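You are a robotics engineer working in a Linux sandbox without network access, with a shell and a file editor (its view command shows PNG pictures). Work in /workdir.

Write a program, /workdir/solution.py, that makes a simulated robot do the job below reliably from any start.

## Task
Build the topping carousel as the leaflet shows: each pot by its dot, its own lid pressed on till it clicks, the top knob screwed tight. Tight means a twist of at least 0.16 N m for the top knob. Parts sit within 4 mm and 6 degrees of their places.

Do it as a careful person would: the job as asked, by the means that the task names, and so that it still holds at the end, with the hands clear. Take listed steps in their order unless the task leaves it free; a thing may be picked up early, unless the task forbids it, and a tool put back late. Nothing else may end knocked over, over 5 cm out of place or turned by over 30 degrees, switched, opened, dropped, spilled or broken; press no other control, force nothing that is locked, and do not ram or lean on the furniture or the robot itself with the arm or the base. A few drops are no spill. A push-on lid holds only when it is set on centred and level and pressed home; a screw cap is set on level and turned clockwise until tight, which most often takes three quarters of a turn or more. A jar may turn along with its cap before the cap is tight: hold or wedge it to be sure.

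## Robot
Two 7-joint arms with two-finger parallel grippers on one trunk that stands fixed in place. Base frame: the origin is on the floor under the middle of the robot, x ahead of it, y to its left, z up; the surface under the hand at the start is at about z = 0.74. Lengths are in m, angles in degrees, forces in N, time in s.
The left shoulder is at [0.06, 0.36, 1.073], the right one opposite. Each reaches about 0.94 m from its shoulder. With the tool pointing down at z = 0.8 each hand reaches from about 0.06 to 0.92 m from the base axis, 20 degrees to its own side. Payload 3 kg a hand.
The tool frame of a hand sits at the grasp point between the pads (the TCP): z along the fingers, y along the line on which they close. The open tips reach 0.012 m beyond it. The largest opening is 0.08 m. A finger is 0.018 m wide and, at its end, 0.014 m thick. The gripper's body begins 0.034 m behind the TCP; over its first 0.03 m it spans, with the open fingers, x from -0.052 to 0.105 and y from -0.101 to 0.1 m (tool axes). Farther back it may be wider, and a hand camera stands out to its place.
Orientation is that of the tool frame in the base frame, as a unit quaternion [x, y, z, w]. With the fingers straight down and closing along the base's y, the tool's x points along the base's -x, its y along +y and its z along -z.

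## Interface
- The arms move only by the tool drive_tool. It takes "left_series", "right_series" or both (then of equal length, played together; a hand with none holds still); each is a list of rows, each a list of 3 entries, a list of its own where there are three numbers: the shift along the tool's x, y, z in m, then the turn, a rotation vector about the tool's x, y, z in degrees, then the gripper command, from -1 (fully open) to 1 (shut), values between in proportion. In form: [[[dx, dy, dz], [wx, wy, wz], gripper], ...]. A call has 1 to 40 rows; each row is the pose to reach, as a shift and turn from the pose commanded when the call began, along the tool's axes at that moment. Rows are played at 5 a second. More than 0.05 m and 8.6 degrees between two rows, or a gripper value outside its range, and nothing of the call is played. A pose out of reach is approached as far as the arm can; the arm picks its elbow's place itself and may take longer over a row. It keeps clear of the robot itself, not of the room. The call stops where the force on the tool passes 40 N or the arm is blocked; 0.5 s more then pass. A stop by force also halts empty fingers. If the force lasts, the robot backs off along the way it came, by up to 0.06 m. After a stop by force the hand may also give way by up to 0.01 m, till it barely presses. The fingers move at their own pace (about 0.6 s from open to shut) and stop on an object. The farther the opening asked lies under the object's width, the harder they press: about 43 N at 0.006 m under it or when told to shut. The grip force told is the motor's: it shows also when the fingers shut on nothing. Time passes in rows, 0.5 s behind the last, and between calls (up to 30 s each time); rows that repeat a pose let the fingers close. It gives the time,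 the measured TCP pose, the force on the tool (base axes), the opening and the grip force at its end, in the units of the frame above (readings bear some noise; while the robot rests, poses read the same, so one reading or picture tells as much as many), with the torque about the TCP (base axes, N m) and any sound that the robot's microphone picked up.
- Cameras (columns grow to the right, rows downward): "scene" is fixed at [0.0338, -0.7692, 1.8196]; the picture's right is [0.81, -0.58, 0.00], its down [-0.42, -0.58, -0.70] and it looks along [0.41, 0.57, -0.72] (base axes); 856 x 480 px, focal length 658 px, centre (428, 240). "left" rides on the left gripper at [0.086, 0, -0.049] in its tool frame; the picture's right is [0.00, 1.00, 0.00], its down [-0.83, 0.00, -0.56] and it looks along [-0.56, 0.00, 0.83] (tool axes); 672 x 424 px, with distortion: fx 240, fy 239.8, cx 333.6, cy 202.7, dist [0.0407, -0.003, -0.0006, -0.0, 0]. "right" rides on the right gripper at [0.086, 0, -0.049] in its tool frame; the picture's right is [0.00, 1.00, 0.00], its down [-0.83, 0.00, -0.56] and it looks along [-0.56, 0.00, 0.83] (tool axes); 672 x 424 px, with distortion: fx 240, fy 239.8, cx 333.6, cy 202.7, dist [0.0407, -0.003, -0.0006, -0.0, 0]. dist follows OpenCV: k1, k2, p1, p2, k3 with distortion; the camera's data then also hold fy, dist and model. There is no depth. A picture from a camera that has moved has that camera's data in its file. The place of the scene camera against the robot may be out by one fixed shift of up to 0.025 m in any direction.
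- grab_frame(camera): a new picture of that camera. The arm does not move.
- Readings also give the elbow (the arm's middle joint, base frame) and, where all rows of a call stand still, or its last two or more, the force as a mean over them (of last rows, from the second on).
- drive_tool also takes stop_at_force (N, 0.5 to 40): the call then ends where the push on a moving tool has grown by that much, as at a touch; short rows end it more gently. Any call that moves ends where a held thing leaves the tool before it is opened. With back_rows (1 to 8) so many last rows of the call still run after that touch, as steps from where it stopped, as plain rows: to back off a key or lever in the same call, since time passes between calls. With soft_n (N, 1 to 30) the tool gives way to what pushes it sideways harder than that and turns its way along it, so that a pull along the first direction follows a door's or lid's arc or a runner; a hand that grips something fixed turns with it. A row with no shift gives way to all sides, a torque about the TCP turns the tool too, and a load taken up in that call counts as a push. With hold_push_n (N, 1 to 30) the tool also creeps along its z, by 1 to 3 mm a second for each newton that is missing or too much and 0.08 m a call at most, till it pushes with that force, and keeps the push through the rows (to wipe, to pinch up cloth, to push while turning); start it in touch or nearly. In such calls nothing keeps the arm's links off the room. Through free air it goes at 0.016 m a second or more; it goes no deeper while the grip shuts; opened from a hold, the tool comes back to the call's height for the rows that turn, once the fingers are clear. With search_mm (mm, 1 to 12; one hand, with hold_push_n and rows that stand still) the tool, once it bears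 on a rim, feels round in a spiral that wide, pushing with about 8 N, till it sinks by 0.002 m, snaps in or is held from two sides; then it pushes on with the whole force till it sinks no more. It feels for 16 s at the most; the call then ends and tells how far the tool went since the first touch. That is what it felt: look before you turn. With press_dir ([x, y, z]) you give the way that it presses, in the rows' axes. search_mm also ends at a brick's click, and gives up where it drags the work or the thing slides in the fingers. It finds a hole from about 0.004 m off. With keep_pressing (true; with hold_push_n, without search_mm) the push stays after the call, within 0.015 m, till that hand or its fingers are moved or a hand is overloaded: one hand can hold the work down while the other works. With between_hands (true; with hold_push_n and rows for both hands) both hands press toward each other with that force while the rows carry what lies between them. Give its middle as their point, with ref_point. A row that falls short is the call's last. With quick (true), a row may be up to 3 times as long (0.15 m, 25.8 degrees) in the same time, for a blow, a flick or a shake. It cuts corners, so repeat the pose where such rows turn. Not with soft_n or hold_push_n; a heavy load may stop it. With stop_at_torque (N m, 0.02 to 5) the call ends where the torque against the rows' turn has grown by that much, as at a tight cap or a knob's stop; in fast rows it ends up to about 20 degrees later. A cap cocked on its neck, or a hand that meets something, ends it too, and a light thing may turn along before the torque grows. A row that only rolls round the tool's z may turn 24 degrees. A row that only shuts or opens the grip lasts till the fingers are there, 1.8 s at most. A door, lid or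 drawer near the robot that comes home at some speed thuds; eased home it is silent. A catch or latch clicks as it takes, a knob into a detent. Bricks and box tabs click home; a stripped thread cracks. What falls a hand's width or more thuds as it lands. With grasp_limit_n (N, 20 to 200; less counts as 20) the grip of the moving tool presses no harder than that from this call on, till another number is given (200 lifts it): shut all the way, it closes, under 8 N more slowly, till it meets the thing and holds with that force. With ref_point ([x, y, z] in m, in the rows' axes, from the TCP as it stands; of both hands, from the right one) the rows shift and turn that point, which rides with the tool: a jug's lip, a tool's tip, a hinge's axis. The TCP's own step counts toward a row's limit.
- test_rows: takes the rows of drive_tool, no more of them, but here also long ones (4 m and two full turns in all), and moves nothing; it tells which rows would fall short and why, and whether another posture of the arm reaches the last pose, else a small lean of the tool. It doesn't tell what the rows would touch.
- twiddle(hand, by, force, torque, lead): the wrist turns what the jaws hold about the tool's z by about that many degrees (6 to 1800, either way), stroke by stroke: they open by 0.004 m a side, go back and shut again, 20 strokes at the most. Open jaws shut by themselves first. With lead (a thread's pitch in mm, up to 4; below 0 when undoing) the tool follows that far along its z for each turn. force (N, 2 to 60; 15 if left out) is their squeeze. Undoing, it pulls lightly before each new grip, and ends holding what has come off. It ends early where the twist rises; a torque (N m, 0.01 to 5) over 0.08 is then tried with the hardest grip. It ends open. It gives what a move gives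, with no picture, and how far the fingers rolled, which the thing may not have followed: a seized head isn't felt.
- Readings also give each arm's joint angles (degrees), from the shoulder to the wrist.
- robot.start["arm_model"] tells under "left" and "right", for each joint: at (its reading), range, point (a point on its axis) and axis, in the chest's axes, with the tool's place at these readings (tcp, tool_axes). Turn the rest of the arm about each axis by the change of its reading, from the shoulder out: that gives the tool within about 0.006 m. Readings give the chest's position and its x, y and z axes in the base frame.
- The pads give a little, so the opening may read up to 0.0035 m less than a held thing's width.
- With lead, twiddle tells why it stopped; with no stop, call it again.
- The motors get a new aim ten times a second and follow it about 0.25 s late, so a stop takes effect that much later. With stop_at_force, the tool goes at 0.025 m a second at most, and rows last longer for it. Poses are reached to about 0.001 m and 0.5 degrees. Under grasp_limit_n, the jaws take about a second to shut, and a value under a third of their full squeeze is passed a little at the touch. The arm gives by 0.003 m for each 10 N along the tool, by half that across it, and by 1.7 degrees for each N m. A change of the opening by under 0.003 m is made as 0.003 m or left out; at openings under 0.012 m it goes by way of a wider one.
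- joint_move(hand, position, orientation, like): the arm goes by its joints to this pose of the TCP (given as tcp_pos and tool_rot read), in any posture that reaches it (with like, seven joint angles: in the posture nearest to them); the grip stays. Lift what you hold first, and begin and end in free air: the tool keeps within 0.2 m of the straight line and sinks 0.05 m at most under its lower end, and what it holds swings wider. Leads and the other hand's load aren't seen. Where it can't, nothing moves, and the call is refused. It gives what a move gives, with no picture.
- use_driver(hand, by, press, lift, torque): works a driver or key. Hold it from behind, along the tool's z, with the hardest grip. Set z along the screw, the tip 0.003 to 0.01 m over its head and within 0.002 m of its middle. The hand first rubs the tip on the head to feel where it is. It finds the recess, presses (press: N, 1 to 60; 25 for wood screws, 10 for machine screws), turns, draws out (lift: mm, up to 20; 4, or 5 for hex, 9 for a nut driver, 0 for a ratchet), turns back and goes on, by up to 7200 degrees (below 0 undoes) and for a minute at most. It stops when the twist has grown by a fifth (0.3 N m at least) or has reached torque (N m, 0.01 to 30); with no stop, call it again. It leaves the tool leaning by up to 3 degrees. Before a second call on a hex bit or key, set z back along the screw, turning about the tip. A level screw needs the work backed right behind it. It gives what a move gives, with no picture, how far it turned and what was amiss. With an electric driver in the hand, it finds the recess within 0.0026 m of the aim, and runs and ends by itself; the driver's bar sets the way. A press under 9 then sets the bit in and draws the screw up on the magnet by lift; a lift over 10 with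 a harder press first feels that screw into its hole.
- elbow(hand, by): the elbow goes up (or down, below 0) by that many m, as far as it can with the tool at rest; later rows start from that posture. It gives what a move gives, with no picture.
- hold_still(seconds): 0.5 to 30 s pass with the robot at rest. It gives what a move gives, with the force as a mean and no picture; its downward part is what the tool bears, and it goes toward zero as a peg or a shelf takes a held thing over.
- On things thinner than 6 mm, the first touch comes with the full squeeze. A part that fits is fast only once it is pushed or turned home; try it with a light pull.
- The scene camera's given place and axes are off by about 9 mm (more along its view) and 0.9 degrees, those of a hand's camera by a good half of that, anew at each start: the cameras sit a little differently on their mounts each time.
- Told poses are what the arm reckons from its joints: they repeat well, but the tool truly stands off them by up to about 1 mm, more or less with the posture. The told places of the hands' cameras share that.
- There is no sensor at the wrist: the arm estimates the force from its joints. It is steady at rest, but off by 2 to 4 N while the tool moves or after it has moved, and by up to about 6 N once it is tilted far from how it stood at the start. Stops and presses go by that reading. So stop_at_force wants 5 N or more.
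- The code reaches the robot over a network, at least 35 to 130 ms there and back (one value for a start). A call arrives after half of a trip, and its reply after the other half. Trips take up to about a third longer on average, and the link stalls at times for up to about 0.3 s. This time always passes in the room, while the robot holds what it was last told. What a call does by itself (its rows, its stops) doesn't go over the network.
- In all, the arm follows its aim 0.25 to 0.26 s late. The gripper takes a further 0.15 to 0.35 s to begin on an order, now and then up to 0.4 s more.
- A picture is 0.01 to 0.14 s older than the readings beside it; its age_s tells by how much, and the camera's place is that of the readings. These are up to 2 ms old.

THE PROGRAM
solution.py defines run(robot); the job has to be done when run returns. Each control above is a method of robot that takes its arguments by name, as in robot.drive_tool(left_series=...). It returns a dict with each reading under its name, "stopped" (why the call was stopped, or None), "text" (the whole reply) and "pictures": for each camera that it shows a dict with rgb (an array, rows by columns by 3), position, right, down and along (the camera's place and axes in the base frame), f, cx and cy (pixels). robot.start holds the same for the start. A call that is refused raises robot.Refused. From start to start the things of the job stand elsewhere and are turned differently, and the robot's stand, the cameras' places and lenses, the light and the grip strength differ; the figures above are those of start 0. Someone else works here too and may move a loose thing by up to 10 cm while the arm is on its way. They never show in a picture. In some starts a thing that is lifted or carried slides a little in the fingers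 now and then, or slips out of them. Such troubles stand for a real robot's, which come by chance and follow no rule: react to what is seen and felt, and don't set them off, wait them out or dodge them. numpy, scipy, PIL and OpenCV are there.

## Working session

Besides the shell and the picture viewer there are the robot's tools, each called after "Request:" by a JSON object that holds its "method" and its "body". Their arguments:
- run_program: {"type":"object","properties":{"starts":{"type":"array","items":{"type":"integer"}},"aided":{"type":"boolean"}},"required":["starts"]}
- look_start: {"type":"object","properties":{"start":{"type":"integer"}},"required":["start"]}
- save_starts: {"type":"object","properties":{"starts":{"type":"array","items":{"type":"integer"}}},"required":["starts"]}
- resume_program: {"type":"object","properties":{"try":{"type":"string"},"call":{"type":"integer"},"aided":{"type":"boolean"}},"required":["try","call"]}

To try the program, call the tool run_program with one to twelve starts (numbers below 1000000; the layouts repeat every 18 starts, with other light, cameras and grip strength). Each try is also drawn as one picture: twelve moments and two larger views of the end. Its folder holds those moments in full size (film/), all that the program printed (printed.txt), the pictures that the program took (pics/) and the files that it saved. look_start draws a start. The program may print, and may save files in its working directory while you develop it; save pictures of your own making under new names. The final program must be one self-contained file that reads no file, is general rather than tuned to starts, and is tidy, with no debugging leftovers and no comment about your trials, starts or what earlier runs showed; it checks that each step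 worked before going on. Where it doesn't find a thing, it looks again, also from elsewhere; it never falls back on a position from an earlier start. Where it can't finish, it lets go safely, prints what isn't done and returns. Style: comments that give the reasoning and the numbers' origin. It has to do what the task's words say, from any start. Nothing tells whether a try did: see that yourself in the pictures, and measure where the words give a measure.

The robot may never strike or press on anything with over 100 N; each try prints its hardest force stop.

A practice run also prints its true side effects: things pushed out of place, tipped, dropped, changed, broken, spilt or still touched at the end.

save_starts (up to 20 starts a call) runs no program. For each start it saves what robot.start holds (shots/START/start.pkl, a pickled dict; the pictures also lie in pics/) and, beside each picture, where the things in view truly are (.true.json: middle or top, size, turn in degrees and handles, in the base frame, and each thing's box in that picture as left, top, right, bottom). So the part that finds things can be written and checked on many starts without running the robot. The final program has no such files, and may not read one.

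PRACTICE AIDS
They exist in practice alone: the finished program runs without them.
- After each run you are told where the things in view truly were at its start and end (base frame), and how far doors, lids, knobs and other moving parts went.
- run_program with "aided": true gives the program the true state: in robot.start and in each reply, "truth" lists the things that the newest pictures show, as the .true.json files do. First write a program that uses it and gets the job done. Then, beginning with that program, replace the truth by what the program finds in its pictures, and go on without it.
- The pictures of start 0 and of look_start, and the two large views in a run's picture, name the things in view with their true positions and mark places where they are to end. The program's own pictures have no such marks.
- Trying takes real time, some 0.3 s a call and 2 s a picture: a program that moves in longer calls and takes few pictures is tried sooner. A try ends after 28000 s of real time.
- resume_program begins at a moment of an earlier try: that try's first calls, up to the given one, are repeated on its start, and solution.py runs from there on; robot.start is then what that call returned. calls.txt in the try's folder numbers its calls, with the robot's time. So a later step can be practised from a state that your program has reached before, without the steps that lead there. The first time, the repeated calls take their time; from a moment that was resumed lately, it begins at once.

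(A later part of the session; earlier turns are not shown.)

```bash
cd /workdir; ls; ls dev runs; cat dev/mini.py; cat dev/geo.py
```

```text
dev
pics
runs
shots
solution.py
start0
dev:
g1.py
g2.py
g3.py
geo.py
k1.py
kin.py
left0.png
left1.png
logm.py
m.png
m0.npy
m0r.npy
m2.png
mini.py
mont.py
right0.png
right1.png
scene0.png
scene1.png
src
survey.py

runs:
002_start1
003_start0
004_start0
005_start0
006_start0
007_start0
008_start0
import numpy as np, cv2, pickle, json, re
from scipy.spatial.transform import Rotation as Rot
R0=np.diag([-1.,1,-1])
def Rz(d): return Rot.from_euler('z',d,degrees=True).as_matrix()
def Ry(d): return Rot.from_euler('y',d,degrees=True).as_matrix()
def down(yaw=0,pitch=0): return Rz(yaw)@Ry(-pitch)@R0   # pitch>0: fingers lean forward, camera low
def gv(w): return float(np.clip(1-w/0.04,-1,1))
LOG=[]
class Arm:
    def __init__(s,robot,h):
        s.r=robot; s.h=h; s.upd(robot.start); s.g=-1 if s.w>0.075 else 1; s.cp=s.p.copy(); s.cR=s.R.copy(); s.yaw=0; s.pitch=0
    def upd(s,d):
        s.d=d; s.p=np.array(d[s.h+'_tcp_pos']); s.R=Rot.from_quat(d[s.h+'_tool_rot']).as_matrix(); s.w=d[s.h+'_width']; s.F=d[s.h+'_contact_force']
    def go(s,p=None,yaw=None,pitch=None,g=None,step=0.045,hold=0,say=None,**kw):
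        p=s.cp if p is None else np.array(p,float)
        yaw=s.yaw if yaw is None else yaw; pitch=s.pitch if pitch is None else pitch
        if g is not None: s.g=g
        p0=s.cp.copy()
        rest=Rot.from_matrix(down(s.yaw,s.pitch).T@s.cR).as_rotvec(degrees=True)
        n=max(1,int(np.ceil(max(np.linalg.norm(p-p0)/step,(np.linalg.norm(rest)+np.hypot(yaw-s.yaw,pitch-s.pitch))/7.5))))
        P=[(p0+(p-p0)*i/n,down(s.yaw+(yaw-s.yaw)*i/n,s.pitch+(pitch-s.pitch)*i/n)@Rot.from_rotvec(rest*(1-i/n),degrees=True).as_matrix()) for i in range(1,n+1)]
        P+=[P[-1]]*hold
        while P:
            ch=P[:20 if abs(yaw-s.yaw)>150 else 40]; P=P[len(ch):]
            rows=[[(s.cR.T@(q-s.cp)).tolist(),Rot.from_matrix(s.cR.T@R).as_rotvec(degrees=True).tolist(),s.g] for q,R in ch]
            d=s.r.drive_tool(**{s.h+'_series':rows},**kw); s.upd(d)
            s.cp,s.cR=ch[-1][0].copy(),ch[-1][1]
            if 'out of reach' in d['text']: s.cp=s.p.copy(); s.cR=s.R.copy(); break
            if d['stopped'] or 'hold_push_n' in kw or 'soft_n' in kw:
                if "row's line" in d['text']:
                    u=(p-p0)/np.linalg.norm(p-p0); s.cp=p0+u*(u@(s.p-p0))
                else: s.cp=s.p.copy(); s.cR=s.R.copy() if 'measured' in d['text'] else s.cR
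                break
        s.yaw,s.pitch=yaw,pitch
        s.rep(d,say,p)
        return d
    def rep(s,d,say,p=None):
        extra=[l for l in d['text'].split('\n') if not re.match(r'(time_s|left_|right_|chest|head|left joints|right joints|stops so far)',l)]
        if say or extra or (p is not None and np.linalg.norm(p-s.p)>0.003): print(say or '',s.h,'t',d['time_s'],'cmd',None if p is None else np.round(p,4),'->',s.p,'F',s.F,'T',d[s.h+'_torque'],'w',s.w,'gf',d[s.h+'_grasp_force'],'|'.join(extra).replace("the force on the tool changed by as much as was asked; the commanded pose now lies on the row's line, as far along as the tool got",'touch')[:330])
    def pic(s,tag=''):
        d=s.r.grab_frame(camera=s.h); LOG.append(dict(tag=tag,h=s.h,p=s.p,R=s.R,cp=s.cp,cR=s.cR,w=s.w,pic=d['pictures'][s.h],truth=d.get('truth'))); return d
    def grip(s,w,say='grip',**kw):
        return s.go(g=gv(w),hold=2,say=say,**kw)
    def still(s,say='still',t=1):
        d=s.r.hold_still(seconds=t); s.upd(d); s.rep(d,say); return d
def save(): pickle.dump(LOG,open('log.pkl','wb'))

def look(A,target,dist,yaw,pitch,tag):
    R=down(yaw,pitch); along=R@np.array([-0.5625,0,0.8268]); cam=np.array(target)-along*dist
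    A.go(cam-R@np.array([0.086,0,-0.049]),yaw,pitch,hold=1); A.pic(tag)
def run(robot):
    try: main(robot)
    finally: save()
import numpy as np, cv2, pickle
from scipy.spatial.transform import Rotation as Rot
from scipy.ndimage import map_coordinates
class View:
    def __init__(s,pic):
        s.rgb=pic['rgb']; s.p0=np.array(pic['position'],float)
        s.R0=Rot.from_matrix(np.column_stack([pic['right'],pic['down'],pic['along']])).as_matrix()
        s.f=np.array([pic['f'],pic.get('fy',pic['f'])]); s.c=np.array([pic['cx'],pic['cy']]); s.dist=np.array(pic.get('dist',[0]*5),float)
        s.mount(np.zeros(6)); s.img=cv2.GaussianBlur(s.rgb.astype(np.float32),(0,0),0.6)
    def mount(s,m):
        s.p=s.p0+s.R0@m[:3]; s.R=s.R0@Rot.from_rotvec(m[3:6]).as_matrix(); s.m=m
    def project(s,P):
        q=(np.asarray(P)-s.p)@s.R; x=q[...,0]/q[...,2]; y=q[...,1]/q[...,2]; r=x*x+y*y
        k1,k2,p1,p2,k3=s.dist
        if len(s.m)>6: k1=k1+s.m[9]
        uv=np.stack([x*k+2*p1*x*y+p2*(r+2*x*x),y*k+p1*(r+2*y*y)+2*p2*x*y],-1)
        if len(s.m)>6: return uv*s.f*(1+s.m[6])+s.c+s.m[7:9]*100
        return uv*s.f+s.c
    def back(s,uv,z):
        K=np.array([[s.f[0],0,s.c[0]],[0,s.f[1],s.c[1]],[0,0,1]])
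        n=cv2.undistortPoints(np.array(uv,float).reshape(-1,1,2),K,s.dist).reshape(-1,2)
        d=np.c_[n,np.ones(len(n))]@s.R.T
        return s.p+d*((z-s.p[2])/d[:,2])[:,None]
    def ortho(s,c,z,half,res):
        g=np.arange(-half,half,res); X,Y=np.meshgrid(c[0]-g,c[1]-g,indexing='ij')
        uv=s.project(np.stack([X,Y,X*0+z],-1)).astype(np.float32)
        return cv2.remap(s.rgb,uv[...,0],uv[...,1],cv2.INTER_CUBIC)
def circ(c,r,z,n=48):
    a=np.arange(n)*2*np.pi/n
    return np.c_[c[0]+r*np.cos(a),c[1]+r*np.sin(a),np.full(n,z)],np.c_[-np.sin(a),np.cos(a),0*a]
def edges(v,P,T,w):
    uv=v.project(P); t=v.project(P+T*1e-4)-uv; t/=np.linalg.norm(t,axis=1)[:,None]; n=np.c_[t[:,1],-t[:,0]]
    s=np.arange(-w-1,w+1.01,0.5)
    g=(uv[:,None,None]+n[:,None,None]*s[None,:,None,None]+t[:,None,None]*np.array([-1,0,1.])[None,None,:,None]).astype(np.float32)
    pr=cv2.remap(v.img,g[...,0].reshape(len(P),-1),g[...,1].reshape(len(P),-1),cv2.INTER_CUBIC).reshape(len(P),len(s),3,3).mean(2)
    d=np.linalg.norm(pr[:,2:]-pr[:,:-2],axis=2); s=s[1:-1]
    pk=(d[:,1:-1]>=d[:,2:])&(d[:,1:-1]>=d[:,:-2])
    sc=np.where(pk,d[:,1:-1]*np.exp(-0.5*(s[1:-1]/w)**2),0); i=sc.argmax(1)+1; k=np.arange(len(P))
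    a,b,c=d[k,i-1],d[k,i],d[k,i+1]; off=s[i]+0.25*(a-c)/np.minimum(a-2*b+c,-1e-6)
    H,W=v.rgb.shape[:2]
    ok=(sc.max(1)>4)&(uv[:,0]>4)&(uv[:,0]<W-5)&(uv[:,1]>4)&(uv[:,1]<H-5)&(((P-v.p)@v.R[:,2])>0.02)
    return uv+n*off[:,None],n,ok,b
def fit(views,model,x0,ws=(8,5,3,2,1.5),free=None,mountidx=None,verbose=False):
    x=np.array(x0,float); free=list(range(len(x))) if free is None else list(free)
    def setm(x):
        if mountidx is not None:
            for v in views: v.mount(x[mountidx])
    for w in ws:
        setm(x); M=[edges(v,*model(x,v)[:2],w) for v in views]
        for j,v in enumerate(views):
            mm=model(x,v)
            if len(mm)>2: M[j][2][:]&=mm[2]
        def res(x):
            setm(x); return np.concatenate([(((v.project(model(x,v)[0])-m[0])*m[1]).sum(1))[m[2]] for v,m in zip(views,M)])
        r=res(x); J=np.stack([(res(x+1e-5*np.eye(len(x))[i])-r)/1e-5 for i in free],1)
        dx=np.zeros(len(free))
        for it in range(8):
            e=r+J@dx; W=1/(1+(e/(0.25*w))**2)**(1 if it<4 else 2)
            dx=-np.linalg.solve((J.T*W)@J+1e-3*np.eye(len(free)),(J.T*W)@r)
        x[free]+=dx
    e=res(x)
    if verbose:
        print('med',np.median(abs(e)).round(3),'n',len(e),'per view',[ (np.median(abs((((v.project(model(x,v)[0])-m[0])*m[1]).sum(1))[m[2]])).round(2).item()) for v,m in zip(views,M)])
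    return x
def draw(v,P,scale=3,pad=20):
    uv=v.project(P); H,W=v.rgb.shape[:2]
    lo=np.clip(uv.min(0)-pad,0,[W-10,H-10]).astype(int); hi=np.clip(uv.max(0)+pad,10,[W,H]).astype(int)
    im=cv2.resize(v.rgb[lo[1]:hi[1],lo[0]:hi[0],::-1],None,fx=scale,fy=scale,interpolation=cv2.INTER_CUBIC)
    for q in (uv-lo+0.5)*scale-0.5: cv2.circle(im,(int(round(q[0])),int(round(q[1]))),1,(255,255,0),-1)
    return im
def tile(ims,cols,size):
    out=[]
    for im in ims:
        k=min(size[0]/im.shape[1],size[1]/im.shape[0]); im=cv2.resize(im,None,fx=k,fy=k,interpolation=cv2.INTER_AREA)[:size[1],:size[0]]
        o=np.zeros((size[1],size[0],3),np.uint8); o[:im.shape[0],:im.shape[1]]=im; out.append(o)
    while len(out)%cols: out.append(out[0]*0)
    return np.vstack([np.hstack(out[i:i+cols]) for i in range(0,len(out),cols)])
```

```bash
cd /workdir; cat dev/kin.py; cat dev/g3.py; cat dev/g1.py; cat dev/logm.py; cat dev/mont.py
```

```text
import numpy as np
from scipy.spatial.transform import Rotation as Rot
class Chain:
    def __init__(s,model,chest):
        s.at=np.radians(model['at']); s.lim=np.radians(model['range']); s.pt=np.array(model['point'])+chest; s.ax=np.array(model['axis']); s.ax/=np.linalg.norm(s.ax,axis=1)[:,None]
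        s.tcp=np.array(model['tcp'])+chest; s.R=Rot.from_matrix(np.array(model['tool_axes']).T).as_matrix()
    def fk(s,q):
        n=len(q); R=np.tile(np.eye(3),(n,1,1)); t=np.zeros((n,3)); pts=[];axs=[]
        for i in range(7):
            pts.append(R@s.pt[i]+t); axs.append(R@s.ax[i])
            Ri=Rot.from_rotvec(np.outer(q[:,i]-s.at[i],s.ax[i])).as_matrix()
            t=t+np.einsum('nij,nj->ni',R,s.pt[i]-Ri@s.pt[i]); R=R@Ri
        return R@s.tcp+t,R@s.R,np.stack(pts,1),np.stack(axs,1)
    def ik(s,P,Rm,yaw):
        sg=-s.ax[0,2]; az=np.arctan2(P[:,1]-s.pt[0,1],P[:,0]-s.pt[0,0])
        q=np.tile(np.radians([0,30,0,110,0,40,0.]),(len(P),1)); q[:,0]=-sg*az; q[:,6]=sg*(np.radians(yaw)-az)
        for it in range(30):
            p,R,pts,axs=s.fk(q); e=np.c_[P-p,0.2*Rot.from_matrix(Rm@R.transpose(0,2,1)).as_rotvec()]
            J=np.concatenate([np.cross(axs,p[:,None]-pts),0.2*axs],2).transpose(0,2,1); J[:,:,2]=0
            dq=np.einsum('nji,nj->ni',J,np.linalg.solve(J@J.transpose(0,2,1)+(1e-3 if it<15 else 2e-5)*np.eye(6),e[...,None])[...,0])
            q+=dq/np.maximum(1,abs(dq).max(1)/0.3)[:,None]; q[:,3]=np.maximum(q[:,3],np.radians(28))
        return np.degrees(q),np.linalg.norm(e,axis=1),pts
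from g2 import *
def solid(c,prof,rings,v,n=32):
    prof=np.array(prof,float); eye=v.p-np.array(c); d=np.hypot(*eye[:2]); az=np.arctan2(eye[1],eye[0])
    parts=[circ((0,0),r,z,n) for r,z in rings]; ok=[np.ones(n,bool)]*len(rings)
    for (r1,z1),(r2,z2) in zip(prof[:-1],prof[1:]):
        k=(r2-r1)/max(z2-z1,1e-6); cs=(r1+k*(eye[2]-z1))/d
        for sg in (-1,1):
            a=az+sg*np.arccos(np.clip(cs,-1,1)); t=np.linspace(0.15,0.85,6); r=r1+(r2-r1)*t
            T=np.array([k*np.cos(a),k*np.sin(a),1]); T/=np.linalg.norm(T)
            parts.append((np.c_[r*np.cos(a),r*np.sin(a),z1+(z2-z1)*t],np.tile(T,(6,1)))); ok.append(np.full(6,abs(cs)<1 and z2-z1>0.003))
    P=np.vstack([p[0] for p in parts]); T=np.vstack([p[1] for p in parts]); ok=np.concatenate(ok)
    zs=P[:,2:3]+(prof[-1,1]-P[:,2:3])*np.linspace(0.1,1,12)[None]; s=(zs-P[:,2:3])/(eye[2]-P[:,2:3])
    Q=P[:,None,:2]+(eye[:2]-P[:,:2])[:,None]*s[...,None]
    ok&=~((np.linalg.norm(Q,axis=2)<np.interp(zs,prof[:,1],prof[:,0])-1e-4)&(zs>P[:,2:3]+1e-4)).any(1)
    return P+c,T,ok
ims=[]
def job(tag,model,x,f0,f1,ws=(6,4,3),show=(0,),V=None):
    V=V or VV(tag); x=fit(V,model,x,ws=ws,free=f0); x=fit(V,model,x,ws=(3,2.5,2,1.5,1.5,1.5),free=f1,verbose=True); print(tag,x)
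    for i in show:
        P,T,ok=model(x,V[i]); ims.append(draw(V[i],P[ok],6,8))
    return x
if __name__=='__main__':
  job('knob',lambda x,v:solid([x[0],x[1],0.7393],[(x[2],0),(x[2],x[3]),(x[4],x[5])],[(x[2],0),(x[2],x[3]),(x[4],x[5])],v),[0.661,0.655,0.015,0.022,0.008,0.027],[0,1],range(6),ws=(14,10,6,4),show=(0,4))
  job('spacer',lambda x,v:solid([x[0],x[1],0.7393],[(x[2],0),(x[2],x[3])],[(x[2],0),(x[2],x[3]),(x[4],x[3])],v),[0.405,0.632,0.013,0.06,0.005],[0,1],range(5))
  job('ring',lambda x,v:solid([x[0],x[1],0.7433],[(x[2],0),(x[2],x[3])],[(x[2],0),(x[2],x[3]),(x[4],x[3])],v),[0.765,0.548,0.027,0.012,0.005],[0,1],range(5))
  def foot(x,v):
      a=solid([x[0],x[1],0.7393],[(x[2],0),(x[2],x[3])],[(x[2],x[3])],v,96); b=solid([x[4],x[5],0.7393],[(x[6],0.03),(x[6],0.07),(x[6],0.11),(x[6],0.14),(x[6],0.165)],[],v) if 0 else solid([x[4],x[5],0.7393],[(x[6],0.03),(x[6],0.07),(x[6],0.11),(x[6],0.14),(x[6],0.165)],[(x[7],x[8])],v,12)
      return [np.concatenate([p,q]) for p,q in zip(a,b)]
  job('spindle',foot,[0.621,0.129,0.095,0.022,0.621,0.129,0.004,0.003,0.179],[0,1,3,4,5],range(9),ws=(4,3,3),show=(1,3))
  def tier(x,v):
      cx,cy,a,z,d,rw,R,rh,zh,rb=x; u=np.array([np.cos(a),np.sin(a)]); parts=[]
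      for sg in (-1,1):
          c=x[:2]+sg*d*u; P,T=circ(c,rw,z,32); parts.append((P,T,np.ones(32,bool))); P,T=circ(c,R,z,32); parts.append((P,T,(P[:,:2]-c)@u*sg>0))
      parts.append(solid([cx,cy,z],[(rh,0),(rh,zh)],[(rh,zh),(rb,zh)],v,24))
      return [np.concatenate([p[i] for p in parts]) for i in range(3)]
  job('tier',tier,[0.772,0.389,np.pi/2,0.757,0.053,0.019,0.027,0.013,0.016,0.005],[0,1,2,3],range(10))
  V=VV('pots')
  C=[(0.521,-0.226),(0.603,-0.226),(0.685,-0.226),(0.603,-0.308)]
  def lids(x,v):
      parts=[solid([x[8+2*i],x[9+2*i],x[6]],[(x[7],0),(x[7],0.015)],[(x[7],0),(x[7],0.015)],v) for i in range(4)]
      return [np.concatenate([p[i] for p in parts]) for i in range(3)]
  x=np.r_[np.zeros(6),0.744,0.028,np.ravel(C)]
  x=fit(V,lids,x,ws=(10,8,6,4,3,2,1.5),mountidx=slice(0,6),verbose=True); print('lids',x); np.save('m0r.npy',x[:6]); z0=x[6]
  P,T,ok=lids(x,V[-1]); ims.append(draw(V[-1],P[ok],6,8))
  job('pot',lambda x,v:solid([x[0],x[1],z0],[(x[2],0),(x[3],x[4]),(x[5],x[4]+1e-4),(x[5],x[6])],[(x[2],0),(x[3],x[4]),(x[5],x[6]),(x[7],x[6])],v),[0.521,-0.144,0.022,0.026,0.032,0.025,0.043,0.022],[0,1],range(8),V=V,show=(1,6))
  W=VV('bottle')
  for v in W: v.mount(x[:6])
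  job('bottle',lambda x,v:solid([x[0],x[1],z0-0.004],[(x[2],0),(x[2],x[3]),(x[4],x[5]),(x[4],x[7]),(x[6],x[7]+1e-4),(x[6],x[8])],[(x[2],0),(x[6],x[8]),(x[6],x[7]),(x[2],x[9]),(x[2],x[10])],v),[0.934,-0.163,0.018,0.055,0.008,0.07,0.0095,0.078,0.09,0.018,0.042],[0,1],range(2,11),V=W,show=(0,2))
  cv2.imwrite('m.png',tile(ims,6,(320,380)))
from geo import *
np.set_printoptions(precision=5,suppress=True,linewidth=170)
L=pickle.load(open('../runs/007_start0/log.pkl','rb'))
V=[View(l['pic']) for l in L if l['tag']=='turntable']
def model(x,v):
    cx,cy,z,a,Rw,rw,Rd,rd,zd,R,zh,rh,rb=x[:13]; parts=[circ((cx,cy),R,z,96),circ((cx,cy),rh,z+zh,24),circ((cx,cy),rb,z+zh,16)]
    for k in range(6):
        u=np.array([np.cos(a+k*np.pi/3),np.sin(a+k*np.pi/3)])
        parts+=[circ(x[:2]+Rw*u,rw,z,32),circ(x[:2]+Rd*u,rd,z+zd,16)]
    return np.vstack([p[0] for p in parts]),np.vstack([p[1] for p in parts])
x=np.r_[0.606,0.408,0.758,np.pi/2,0.087,0.024,0.047,0.008,0,0.12,0.026,0.0175,0.0058,np.zeros(10)]
x=fit(V,model,x,ws=(12,10,8,6,4,3),free=[0,1,2,3,13,14,15,16,17,18],mountidx=slice(13,23),verbose=True);print(x)
x=fit(V,model,x,ws=(4,3,2,2,1.5,1.5),free=range(19),mountidx=slice(13,23),verbose=True);print(x)
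np.save('m0.npy',x[13:19])
for v in V:
    v.mount(x[13:19]); y=fit([v],model,x,ws=(2,1.5,1.5),free=range(4)); print(((y-x)[:4]*[1000,1000,1000,57.3]).round(2))
cv2.imwrite('m.png',tile([draw(v,model(x,v)[0]) for v in V[1:3]],2,(900,850)))
x=fit(V,model,x,ws=(3,2,2,1.5,1.5),free=range(23),mountidx=slice(13,23),verbose=True);print(x)
import sys,pickle,cv2,numpy as np
sys.path.insert(0,'dev')
from geo import tile
L=pickle.load(open(sys.argv[1]+'/log.pkl','rb')); idx=eval(sys.argv[2]) if len(sys.argv)>2 else range(len(L)); cols=int(sys.argv[3]) if len(sys.argv)>3 else 5
ims=[]
for i in idx:
    if i>=len(L): break
    im=L[i]['pic']['rgb'][::-1,::-1,::-1].copy(); cv2.putText(im,f"{i} {L[i]['tag']}",(5,415),0,0.9,(0,255,0),2); ims.append(im)
w=min(1900//cols,672)
cv2.imwrite('dev/m.png',tile(ims,cols,(w,w*424//672)))
import sys,cv2,numpy as np,os
# mont.py out cols scale rot files...
out,cols,sc,rot=sys.argv[1],int(sys.argv[2]),float(sys.argv[3]),int(sys.argv[4])
ims=[]
for f in sys.argv[5:]:
    im=cv2.imread(f)
    if rot: im=im[::-1,::-1]
    if not ims: sz=(int(im.shape[1]*sc),int(im.shape[0]*sc))
    im=cv2.resize(im,sz,interpolation=cv2.INTER_CUBIC if sc>1 else cv2.INTER_AREA).copy()
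    cv2.putText(im,f.split('/')[-3][:14]+' '+os.path.basename(f)[:-4] if f.count('/')>=2 else f,(3,14),0,0.45,(0,255,0),1)
    ims.append(im)
while len(ims)%cols: ims.append(ims[0]*0)
cv2.imwrite(out,np.vstack([np.hstack(ims[i:i+cols]) for i in range(0,len(ims),cols)]))
```

View /workdir/start0/pics/000_scene.png

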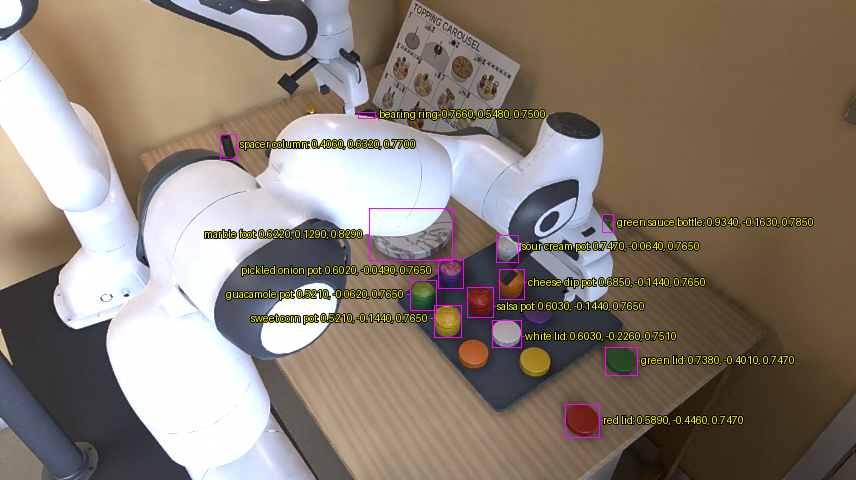

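```bash
cd /workdir; python3 -c "
import pickle
for r in ['005','007','008']:
    L=pickle.load(open(f'runs/{r}_start0/log.pkl','rb')); print(r,[(i,l['tag']) for i,l in enumerate(L)])
"; cat solution.py | sed -n '55,200p'; cat dev/survey.py; cat dev/k1.py; cat runs/008_start0/printed.txt | cut -c1-330
```

```text
005 [(0, ''), (1, ''), (2, ''), (3, ''), (4, ''), (5, ''), (6, ''), (7, ''), (8, ''), (9, ''), (10, ''), (11, ''), (12, ''), (13, ''), (14, ''), (15, ''), (16, ''), (17, ''), (18, ''), (19, '')]
007 [(0, 'turntable'), (1, 'turntable'), (2, 'turntable'), (3, 'turntable'), (4, 'turntable'), (5, 'turntable'), (6, 'turntable'), (7, 'turntable'), (8, 'turntable'), (9, 'tier'), (10, 'tier'), (11, 'tier'), (12, 'tier'), (13, 'tier'), (14, 'ring'), (15, 'ring'), (16, 'ring'), (17, 'ring'), (18, 'ring'), (19, 'knob'), (20, 'knob'), (21, 'knob'), (22, 'knob'), (23, 'knob'), (24, 'spacer'), (25, 'spacer'), (26, 'spacer'), (27, 'spacer'), (28, 'spindle'), (29, 'spindle'), (30, 'spindle'), (31, 'spindle'), (32, 'spindle'), (33, 'spindle'), (34, 'pots'), (35, 'pots'), (36, 'pots'), (37, 'pots'), (38, 'pots'), (39, 'pots'), (40, 'pots'), (41, 'bottle'), (42, 'bottle'), (43, 'bottle')]
008 [(0, 'rim'), (1, 'ring'), (2, 'ring'), (3, 'ring held'), (4, 'ring held'), (5, 'ring above'), (6, 'ring entered'), (7, 'ring low'), (8, 'ring placed'), (9, 'tt'), (10, 'tt held'), (11, 'tt held'), (12, 'tt above'), (13, 'tt entered'), (14, 'tt low'), (15, 'tt placed'), (16, 'pot'), (17, 'pot held'), (18, 'pot above'), (19, 'pot above'), (20, 'pot in'), (21, 'pot placed'), (22, 'lid'), (23, 'lid held'), (24, 'lid above'), (25, 'lid above'), (26, 'lid touch'), (27, 'lid pressed'), (28, 'lid placed')]
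def P(xy,z): return np.array([xy[0],xy[1],z])
def thread(L,tag,under,zend,err=(0,0)):
    # under: part bottom below TCP
    L.go(P(S+err,0.919+under+0.01),hold=1); L.pic(tag+' above')
    d=L.go(P(S+err,max(0.919+under-0.03,zend)),step=0.002,stop_at_force=6,say=tag+' enter')
    if d['stopped'] and L.cp[2]>0.919+under-0.02:
        d=L.go(hold=1,hold_push_n=10,search_mm=4,press_dir=(L.cR.T@[0,0,-1]).tolist(),say='search')
    L.pic(tag+' entered')
    d=L.go(P(L.cp,zend),step=0.004,stop_at_force=8,say=tag+' lower'); L.pic(tag+' low')
def main(robot):
    L=Arm(robot,'left')
    L.go([0.6,0.4,1.0],0,0)
    L.go([0.56,0.555,0.80]); L.grip(0)
    L.go([0.48,0.555,0.765]); L.go([0.48,0.555,0.75],step=0.001,stop_at_force=5,say='tray floor?'); L.go(P(L.cp,0.8))
    L.go([0.56,0.587,0.77]); L.go([0.56,0.587,0.75],step=0.001,stop_at_force=5,say='rim?'); L.pic('rim'); L.go(P(L.cp,0.8))
    L.go([0.6,0.45,0.95],-170,0,g=-1)
    c=[0.7649,0.5476]
    L.go(P(c,0.83),-170,-40); L.pic('ring'); L.grip(0.07); L.go(P(c,0.775)); L.go(P(c,0.7605),step=0.002,stop_at_force=5,say='ring down'); L.pic('ring'); L.grip(0); L.pic('ring held')
    under=L.cp[2]-0.744
    L.go(P(c,0.96)); L.pic('ring held'); L.go(P(S,0.96),-195); print(L.d['left_joint angles'])
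    thread(L,'ring',under,0.826); L.grip(0.07); L.still(); L.pic('ring placed'); L.go(P(S,0.97))
    c=[0.6047,0.4074]
    L.go(P(c,0.97),-180); L.go(P(c,0.84)); L.pic('tt'); L.go(P(c,0.7765),step=0.02,hold=1); L.grip(0); L.pic('tt held'); under=L.cp[2]-0.744
    L.go(P(c,0.98)); L.pic('tt held'); L.go(P(S,0.98)); print(L.d['left_joint angles'])
    thread(L,'tt',under,0.826); L.grip(0.06); L.still(); L.pic('tt placed'); L.go(P(S,0.98))
    L.go([0.55,0.1,1.0],-90,0); L.go([0.55,0.1,1.0],0,0); print(L.d['left_joint angles'])
    # yellow pot
    c=[0.5200,-0.1445]
    L.go(P(c,0.9),-45); L.grip(0.07); L.go(P(c,0.83)); L.pic('pot'); L.go(P(c,0.778),step=0.02,hold=1); L.grip(0); L.pic('pot held'); under=L.cp[2]-0.744
    w=S+0.087*np.array([np.cos(np.radians(210)),np.sin(np.radians(210))])
    L.go(P(c,0.88)); L.go(P(w,0.88),30); L.pic('pot above'); L.go(P(w,0.79+under+0.004),hold=1); L.pic('pot above')
    L.go(P(w,0.775+under),step=0.0015,stop_at_force=5,say='pot down'); print(under); L.pic('pot in'); L.grip(0.07); L.go(P(w,0.88)); L.pic('pot placed')
    c=[0.6025,-0.3085]
    L.go(P([0.58,-0.2],0.88),-45); L.go(P(c,0.83),-45,15,say='lid reach')
    L.go(P([0.58,-0.2],0.88),-45,0)
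    c=[0.520,-0.2265]
    L.go(P(c,0.82),-45,0); L.grip(0.075); L.pic('lid'); L.go(P(c,0.76),step=0.02,hold=1); L.grip(0); L.pic('lid held')
    L.go(P(c,0.88)); L.go(P(w,0.88),30); L.pic('lid above'); L.go(P(w,0.845),hold=1); L.pic('lid above')
    L.go(P(w,0.82),step=0.001,stop_at_force=6,say='lid touch'); L.pic('lid touch')
    for f in (8,14,20,26): L.go(hold=5,hold_push_n=f,say=f'push {f}')
    L.pic('lid pressed'); L.grip(0.075); L.go(P(w,0.88)); L.pic('lid placed')
import pickle,json,numpy as np,cv2
for cam in ['scene','left','right']:
    ims=[]
    for s in range(18):
        d=pickle.load(open(f'shots/{s}/start.pkl','rb'))
        if cam not in d['pictures']: print(s,'no',cam); im=np.zeros((10,10,3),np.uint8)
        else: im=d['pictures'][cam]['rgb'][:,:,::-1]
        im=cv2.resize(im,(640,380),interpolation=cv2.INTER_AREA).copy()
        cv2.putText(im,str(s),(5,25),0,1,(0,255,0),2)
        ims.append(im)
    for k in range(2):
        cv2.imwrite(f'dev/{cam}{k}.png',np.vstack([np.hstack(ims[k*9+i*3:k*9+i*3+3]) for i in range(3)]))
for s in range(18):
    d=pickle.load(open(f'shots/{s}/start.pkl','rb'))
    print('---',s,d['left_tcp_pos'],d['right_tcp_pos'],d['chest position'],d['left_tool_rot'], d.get('head pan, tilt'))
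    for c,p in d['pictures'].items(): print('  ',c,p['position'],p['along'],p['f'],p['rgb'].shape,p.get('dist'))
    T={}
    for c in d['pictures']:
        for t in json.load(open(f'shots/{s}/pics/000_{c}.true.json'))['things']: T[t['name']]=t
    print('  ','; '.join(f"{n} {t['centre']} {t['yaw']:.0f}" + (f" tilt{t['tilt']}" if t['tilt'] else '') for n,t in T.items()))
import pickle,time
from kin import *
from mini import down
np.set_printoptions(precision=0,suppress=True,linewidth=170)
d=pickle.load(open('../shots/0/start.pkl','rb'))
C={h:Chain(d['arm_model'][h],np.array(d['chest position'])) for h in('left','right')}
def t(h,p,yaws,pitches):
    for y in yaws:
      for pt in pitches:
        q,e,_=C[h].ik(np.array([p]),down(y,pt)[None],np.array([y])); print(h,p,y,pt,q[0],round(e[0]*1000,1))
for p in ([0.606,0.408,0.777],[0.656,0.608,0.777],[0.632,0,0.82],[0.632,0,0.97],[0.68,0.3,0.82],[0.587,0.178,0.82]): t('left',p,(-100,-130,-150,60,100),(-38,))
t('right',[0.934,-0.163,0.815],(12,),(30,40,50,60)); t('left',[0.842,0.796,0.795],(29,29-180),(0,)); t('left',[0.842,0.796,0.795],(29,),(35,45,55))
grip left t 7.0 cmd [0.56  0.555 0.8  ] -> [0.5604 0.5541 0.8004] F [-1.3, -2.5, 1.1] T [0.08, -0.16, 0.21] w 0.0 gf 29.6 
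tray floor? left t 9.9 cmd [0.48  0.555 0.75 ] -> [0.4801 0.5548 0.7608] F [-1.7, -1.2, -0.3] T [-0.12, -0.25, 0.05] w 0.0 gf 29.3 stopped in row 7 (left hand): touch
rim? left t 15.1 cmd [0.56  0.587 0.75 ] -> [0.5607 0.5865 0.7608] F [-1.5, -2.2, 0.7] T [0.0, -0.13, -0.02] w 0.0 gf 29.4 stopped in row 13 (left hand): touch
grip left t 25.1 cmd [0.7649 0.5476 0.83  ] -> [0.7652 0.5474 0.8303] F [-2.1, -3.8, 0.1] T [-0.02, -0.1, 0.38] w 0.0701 gf 0.0 
ring down left t 28.3 cmd [0.7649 0.5476 0.7605] -> [0.7655 0.5468 0.7636] F [-2.2, -2.9, -0.3] T [0.1, -0.08, 0.39] w 0.0701 gf 0.1 stopped in row 8 (left hand): touch
grip left t 30.0 cmd [0.7649 0.5476 0.7636] -> [0.7651 0.5469 0.7636] F [-2.8, -3.6, 0.1] T [0.14, -0.05, 0.41] w 0.0516 gf 43.2 
[55.4, 15.9, -37.3, 137.3, -24.2, -11.0, -146.7]
ring enter left t 40.2 cmd [0.6213 0.129  0.9086] -> [0.6218 0.1292 0.9081] F [-2.6, -4.0, 1.8] T [0.1, 0.12, 0.59] w 0.0516 gf 42.8 
ring lower left t 45.1 cmd [0.6213 0.129  0.826 ] -> [0.6212 0.1292 0.8259] F [-2.1, -1.7, 1.3] T [0.11, 0.03, 0.61] w 0.0516 gf 43.0 
grip left t 46.7 cmd [0.6213 0.129  0.826 ] -> [0.621  0.1287 0.8258] F [-2.7, -4.0, 1.4] T [0.09, 0.05, 0.6] w 0.0696 gf 0.1 
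still left t 48.3 cmd None -> [0.621  0.1287 0.8258] F [-2.4, -3.9, 1.4] T [0.09, 0.07, 0.58] w 0.0696 gf 0.0 
 left t 54.6 cmd [0.6047 0.4074 0.7765] -> [0.6052 0.4073 0.8379] F [-2.4, -4.2, -0.2] T [0.05, 0.0, 0.48] w 0.0696 gf 0.0 left hand out of reach, approached as far as the arm can: row 1 (row 1: joint 6 at its end (1 is at the shoulder); short by 0.015 m and 0.0 degrees)
grip left t 55.8 cmd [0.6052 0.4073 0.8379] -> [0.6052 0.4072 0.8379] F [-2.3, -4.0, -0.2] T [0.03, 0.01, 0.46] w 0.0 gf 30.1 
[92.0, 26.8, -62.8, 134.3, 38.5, -0.3, -179.6]
tt enter left t 68.2 cmd [0.6213 0.129  0.9829] -> [0.6217 0.1287 0.9837] F [-2.5, -1.9, 0.6] T [0.0, 0.03, 0.36] w 0.0 gf 30.6 
tt lower left t 71.9 cmd [0.6213 0.129  0.826 ] -> [0.6219 0.1277 0.9336] F [-2.5, -3.2, 0.3] T [0.04, 0.0, 0.46] w 0.0 gf 30.5 stopped in row 15 (left hand): touch
grip left t 73.7 cmd [0.6213 0.129  0.9336] -> [0.6214 0.1286 0.9334] F [-2.2, -3.1, 0.0] T [0.03, -0.01, 0.47] w 0.0598 gf 0.1 
still left t 75.3 cmd None -> [0.6214 0.1286 0.9334] F [-2.2, -3.1, 0.0] T [0.03, -0.01, 0.46] w 0.0598 gf 0.1 
[104.3, 60.1, -94.0, 117.4, 61.7, 80.2, -11.6]
grip left t 86.1 cmd [ 0.52   -0.1445  0.9   ] -> [ 0.5201 -0.1453  0.9001] F [-0.7, -0.9, -1.2] T [-0.14, -0.15, 0.11] w 0.0699 gf 0.1 
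grip left t 90.8 cmd [ 0.52   -0.1445  0.778 ] -> [ 0.5198 -0.1455  0.7781] F [-1.4, -1.6, -0.2] T [0.04, -0.14, 0.03] w 0.0504 gf 43.1 
pot down left t 99.2 cmd [0.546  0.0855 0.809 ] -> [0.5466 0.0849 0.809 ] F [-1.1, -1.0, -1.0] T [-0.04, -0.1, 0.2] w 0.0501 gf 41.7 
0.03400000000000003
grip left t 100.7 cmd [0.546  0.0855 0.809 ] -> [0.5466 0.0849 0.809 ] F [-1.2, -1.0, -0.1] T [-0.05, -0.1, 0.21] w 0.0701 gf 0.1 
 left t 104.3 cmd [ 0.58 -0.2   0.88] -> [ 0.5771 -0.1738  0.8803] F [-1.6, -0.2, -0.2] T [-0.16, -0.18, 0.13] w 0.0701 gf 0.1 left hand out of reach, approached as far as the arm can: row 10 (row 10: the arm would meet the other arm; short by 0.026 m and 7.0 degrees)
lid reach left t 105.1 cmd [ 0.6025 -0.3085  0.83  ] -> [ 0.5768 -0.1739  0.8805] F [-1.4, -0.2, 0.0] T [-0.14, -0.17, 0.13] w 0.0701 gf 0.0 left hand out of reach, approached as far as the arm can: row 1 (row 1: the arm would meet the other arm; short by 0.037 m and 4.0 degrees)
 left t 105.9 cmd [ 0.58 -0.2   0.88] -> [ 0.5768 -0.1739  0.8805] F [-1.5, -0.2, -0.2] T [-0.15, -0.17, 0.12] w 0.0701 gf 0.2 left hand out of reach, approached as far as the arm can: row 1 (row 1: the arm would meet the other arm; short by 0.005 m and 1.0 degrees)
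 left t 106.7 cmd [ 0.52   -0.2265  0.82  ] -> [ 0.5768 -0.1739  0.8804] F [-1.5, -0.1, 0.1] T [-0.16, -0.18, 0.12] w 0.0701 gf 0.0 left hand out of reach, approached as far as the arm can: row 1 (row 1: the arm would meet the other arm; short by 0.033 m and 2.0 degrees)
grip left t 108.0 cmd [ 0.5768 -0.1739  0.8804] -> [ 0.5768 -0.1738  0.8805] F [-2.4, -0.3, -0.1] T [-0.14, -0.24, 0.14] w 0.0751 gf 0.2 left hand out of reach, approached as far as the arm can: row 1 (row 1: the arm would meet the other arm; short by 0.0 m and 5.0 degrees)
 left t 108.9 cmd [ 0.52   -0.2265  0.76  ] -> [ 0.5768 -0.1738  0.8804] F [-2.4, -0.1, -0.1] T [-0.15, -0.23, 0.15] w 0.0751 gf 0.1 left hand out of reach, approached as far as the arm can: row 1 (row 1: the arm would meet the other arm; short by 0.018 m and 1.0 degrees)
grip left t 110.5 cmd [ 0.5768 -0.1738  0.8804] -> [ 0.5769 -0.1738  0.8804] F [-2.3, -0.4, 0.2] T [-0.12, -0.24, 0.16] w 0.0 gf 27.9 left hand out of reach, approached as far as the arm can: row 1 (row 1: the arm would meet the other arm; short by 0.0 m and 5.0 degrees)
 left t 111.3 cmd [ 0.52   -0.2265  0.88  ] -> [ 0.5769 -0.1738  0.8804] F [-2.1, -0.4, 0.2] T [-0.14, -0.21, 0.16] w 0.0 gf 27.8 left hand out of reach, approached as far as the arm can: row 1 (row 1: the arm would meet the other arm; short by 0.039 m and 3.0 degrees)
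lid touch left t 121.1 cmd [0.546  0.0855 0.82  ] -> [0.5457 0.0848 0.8209] F [-2.8, -1.0, 1.0] T [0.01, -0.25, 0.16] w 0.0 gf 27.4 
push 8 left t 123.0 cmd [0.546  0.0855 0.82  ] -> [0.5456 0.0848 0.8191] F [-4.8, -1.1, 7.7] T [0.01, -0.2, 0.13] w 0.0 gf 27.3 
push 14 left t 124.8 cmd [0.5456 0.0848 0.8191] -> [0.5456 0.0849 0.819 ] F [-6.2, -0.7, 12.9] T [-0.02, -0.12, 0.14] w 0.0 gf 27.3 
push 20 left t 126.5 cmd [0.5456 0.0849 0.819 ] -> [0.5456 0.0849 0.819 ] F [-8.3, -0.2, 20.1] T [-0.02, -0.08, 0.12] w 0.0 gf 27.7 
push 26 left t 128.3 cmd [0.5456 0.0849 0.819 ] -> [0.5456 0.0849 0.819 ] F [-10.4, -0.1, 27.4] T [0.05, -0.03, 0.12] w 0.0 gf 27.9 
grip left t 131.1 cmd [0.5456 0.0849 0.819 ] -> [0.5456 0.085  0.8191] F [-2.0, -1.8, 0.1] T [0.06, -0.18, 0.18] w 0.0755 gf 0.0 
 left t 132.1 cmd [0.546  0.0855 0.88  ] -> [0.5458 0.0861 0.8699] F [-0.4, -0.4, 0.3] T [-0.17, 0.06, 0.04] w 0.0755 gf 0.1 
```

```bash
cd /workdir; python3 dev/logm.py runs/007_start0 "range(0,70,4)" 4
```

```text
(no output)
```

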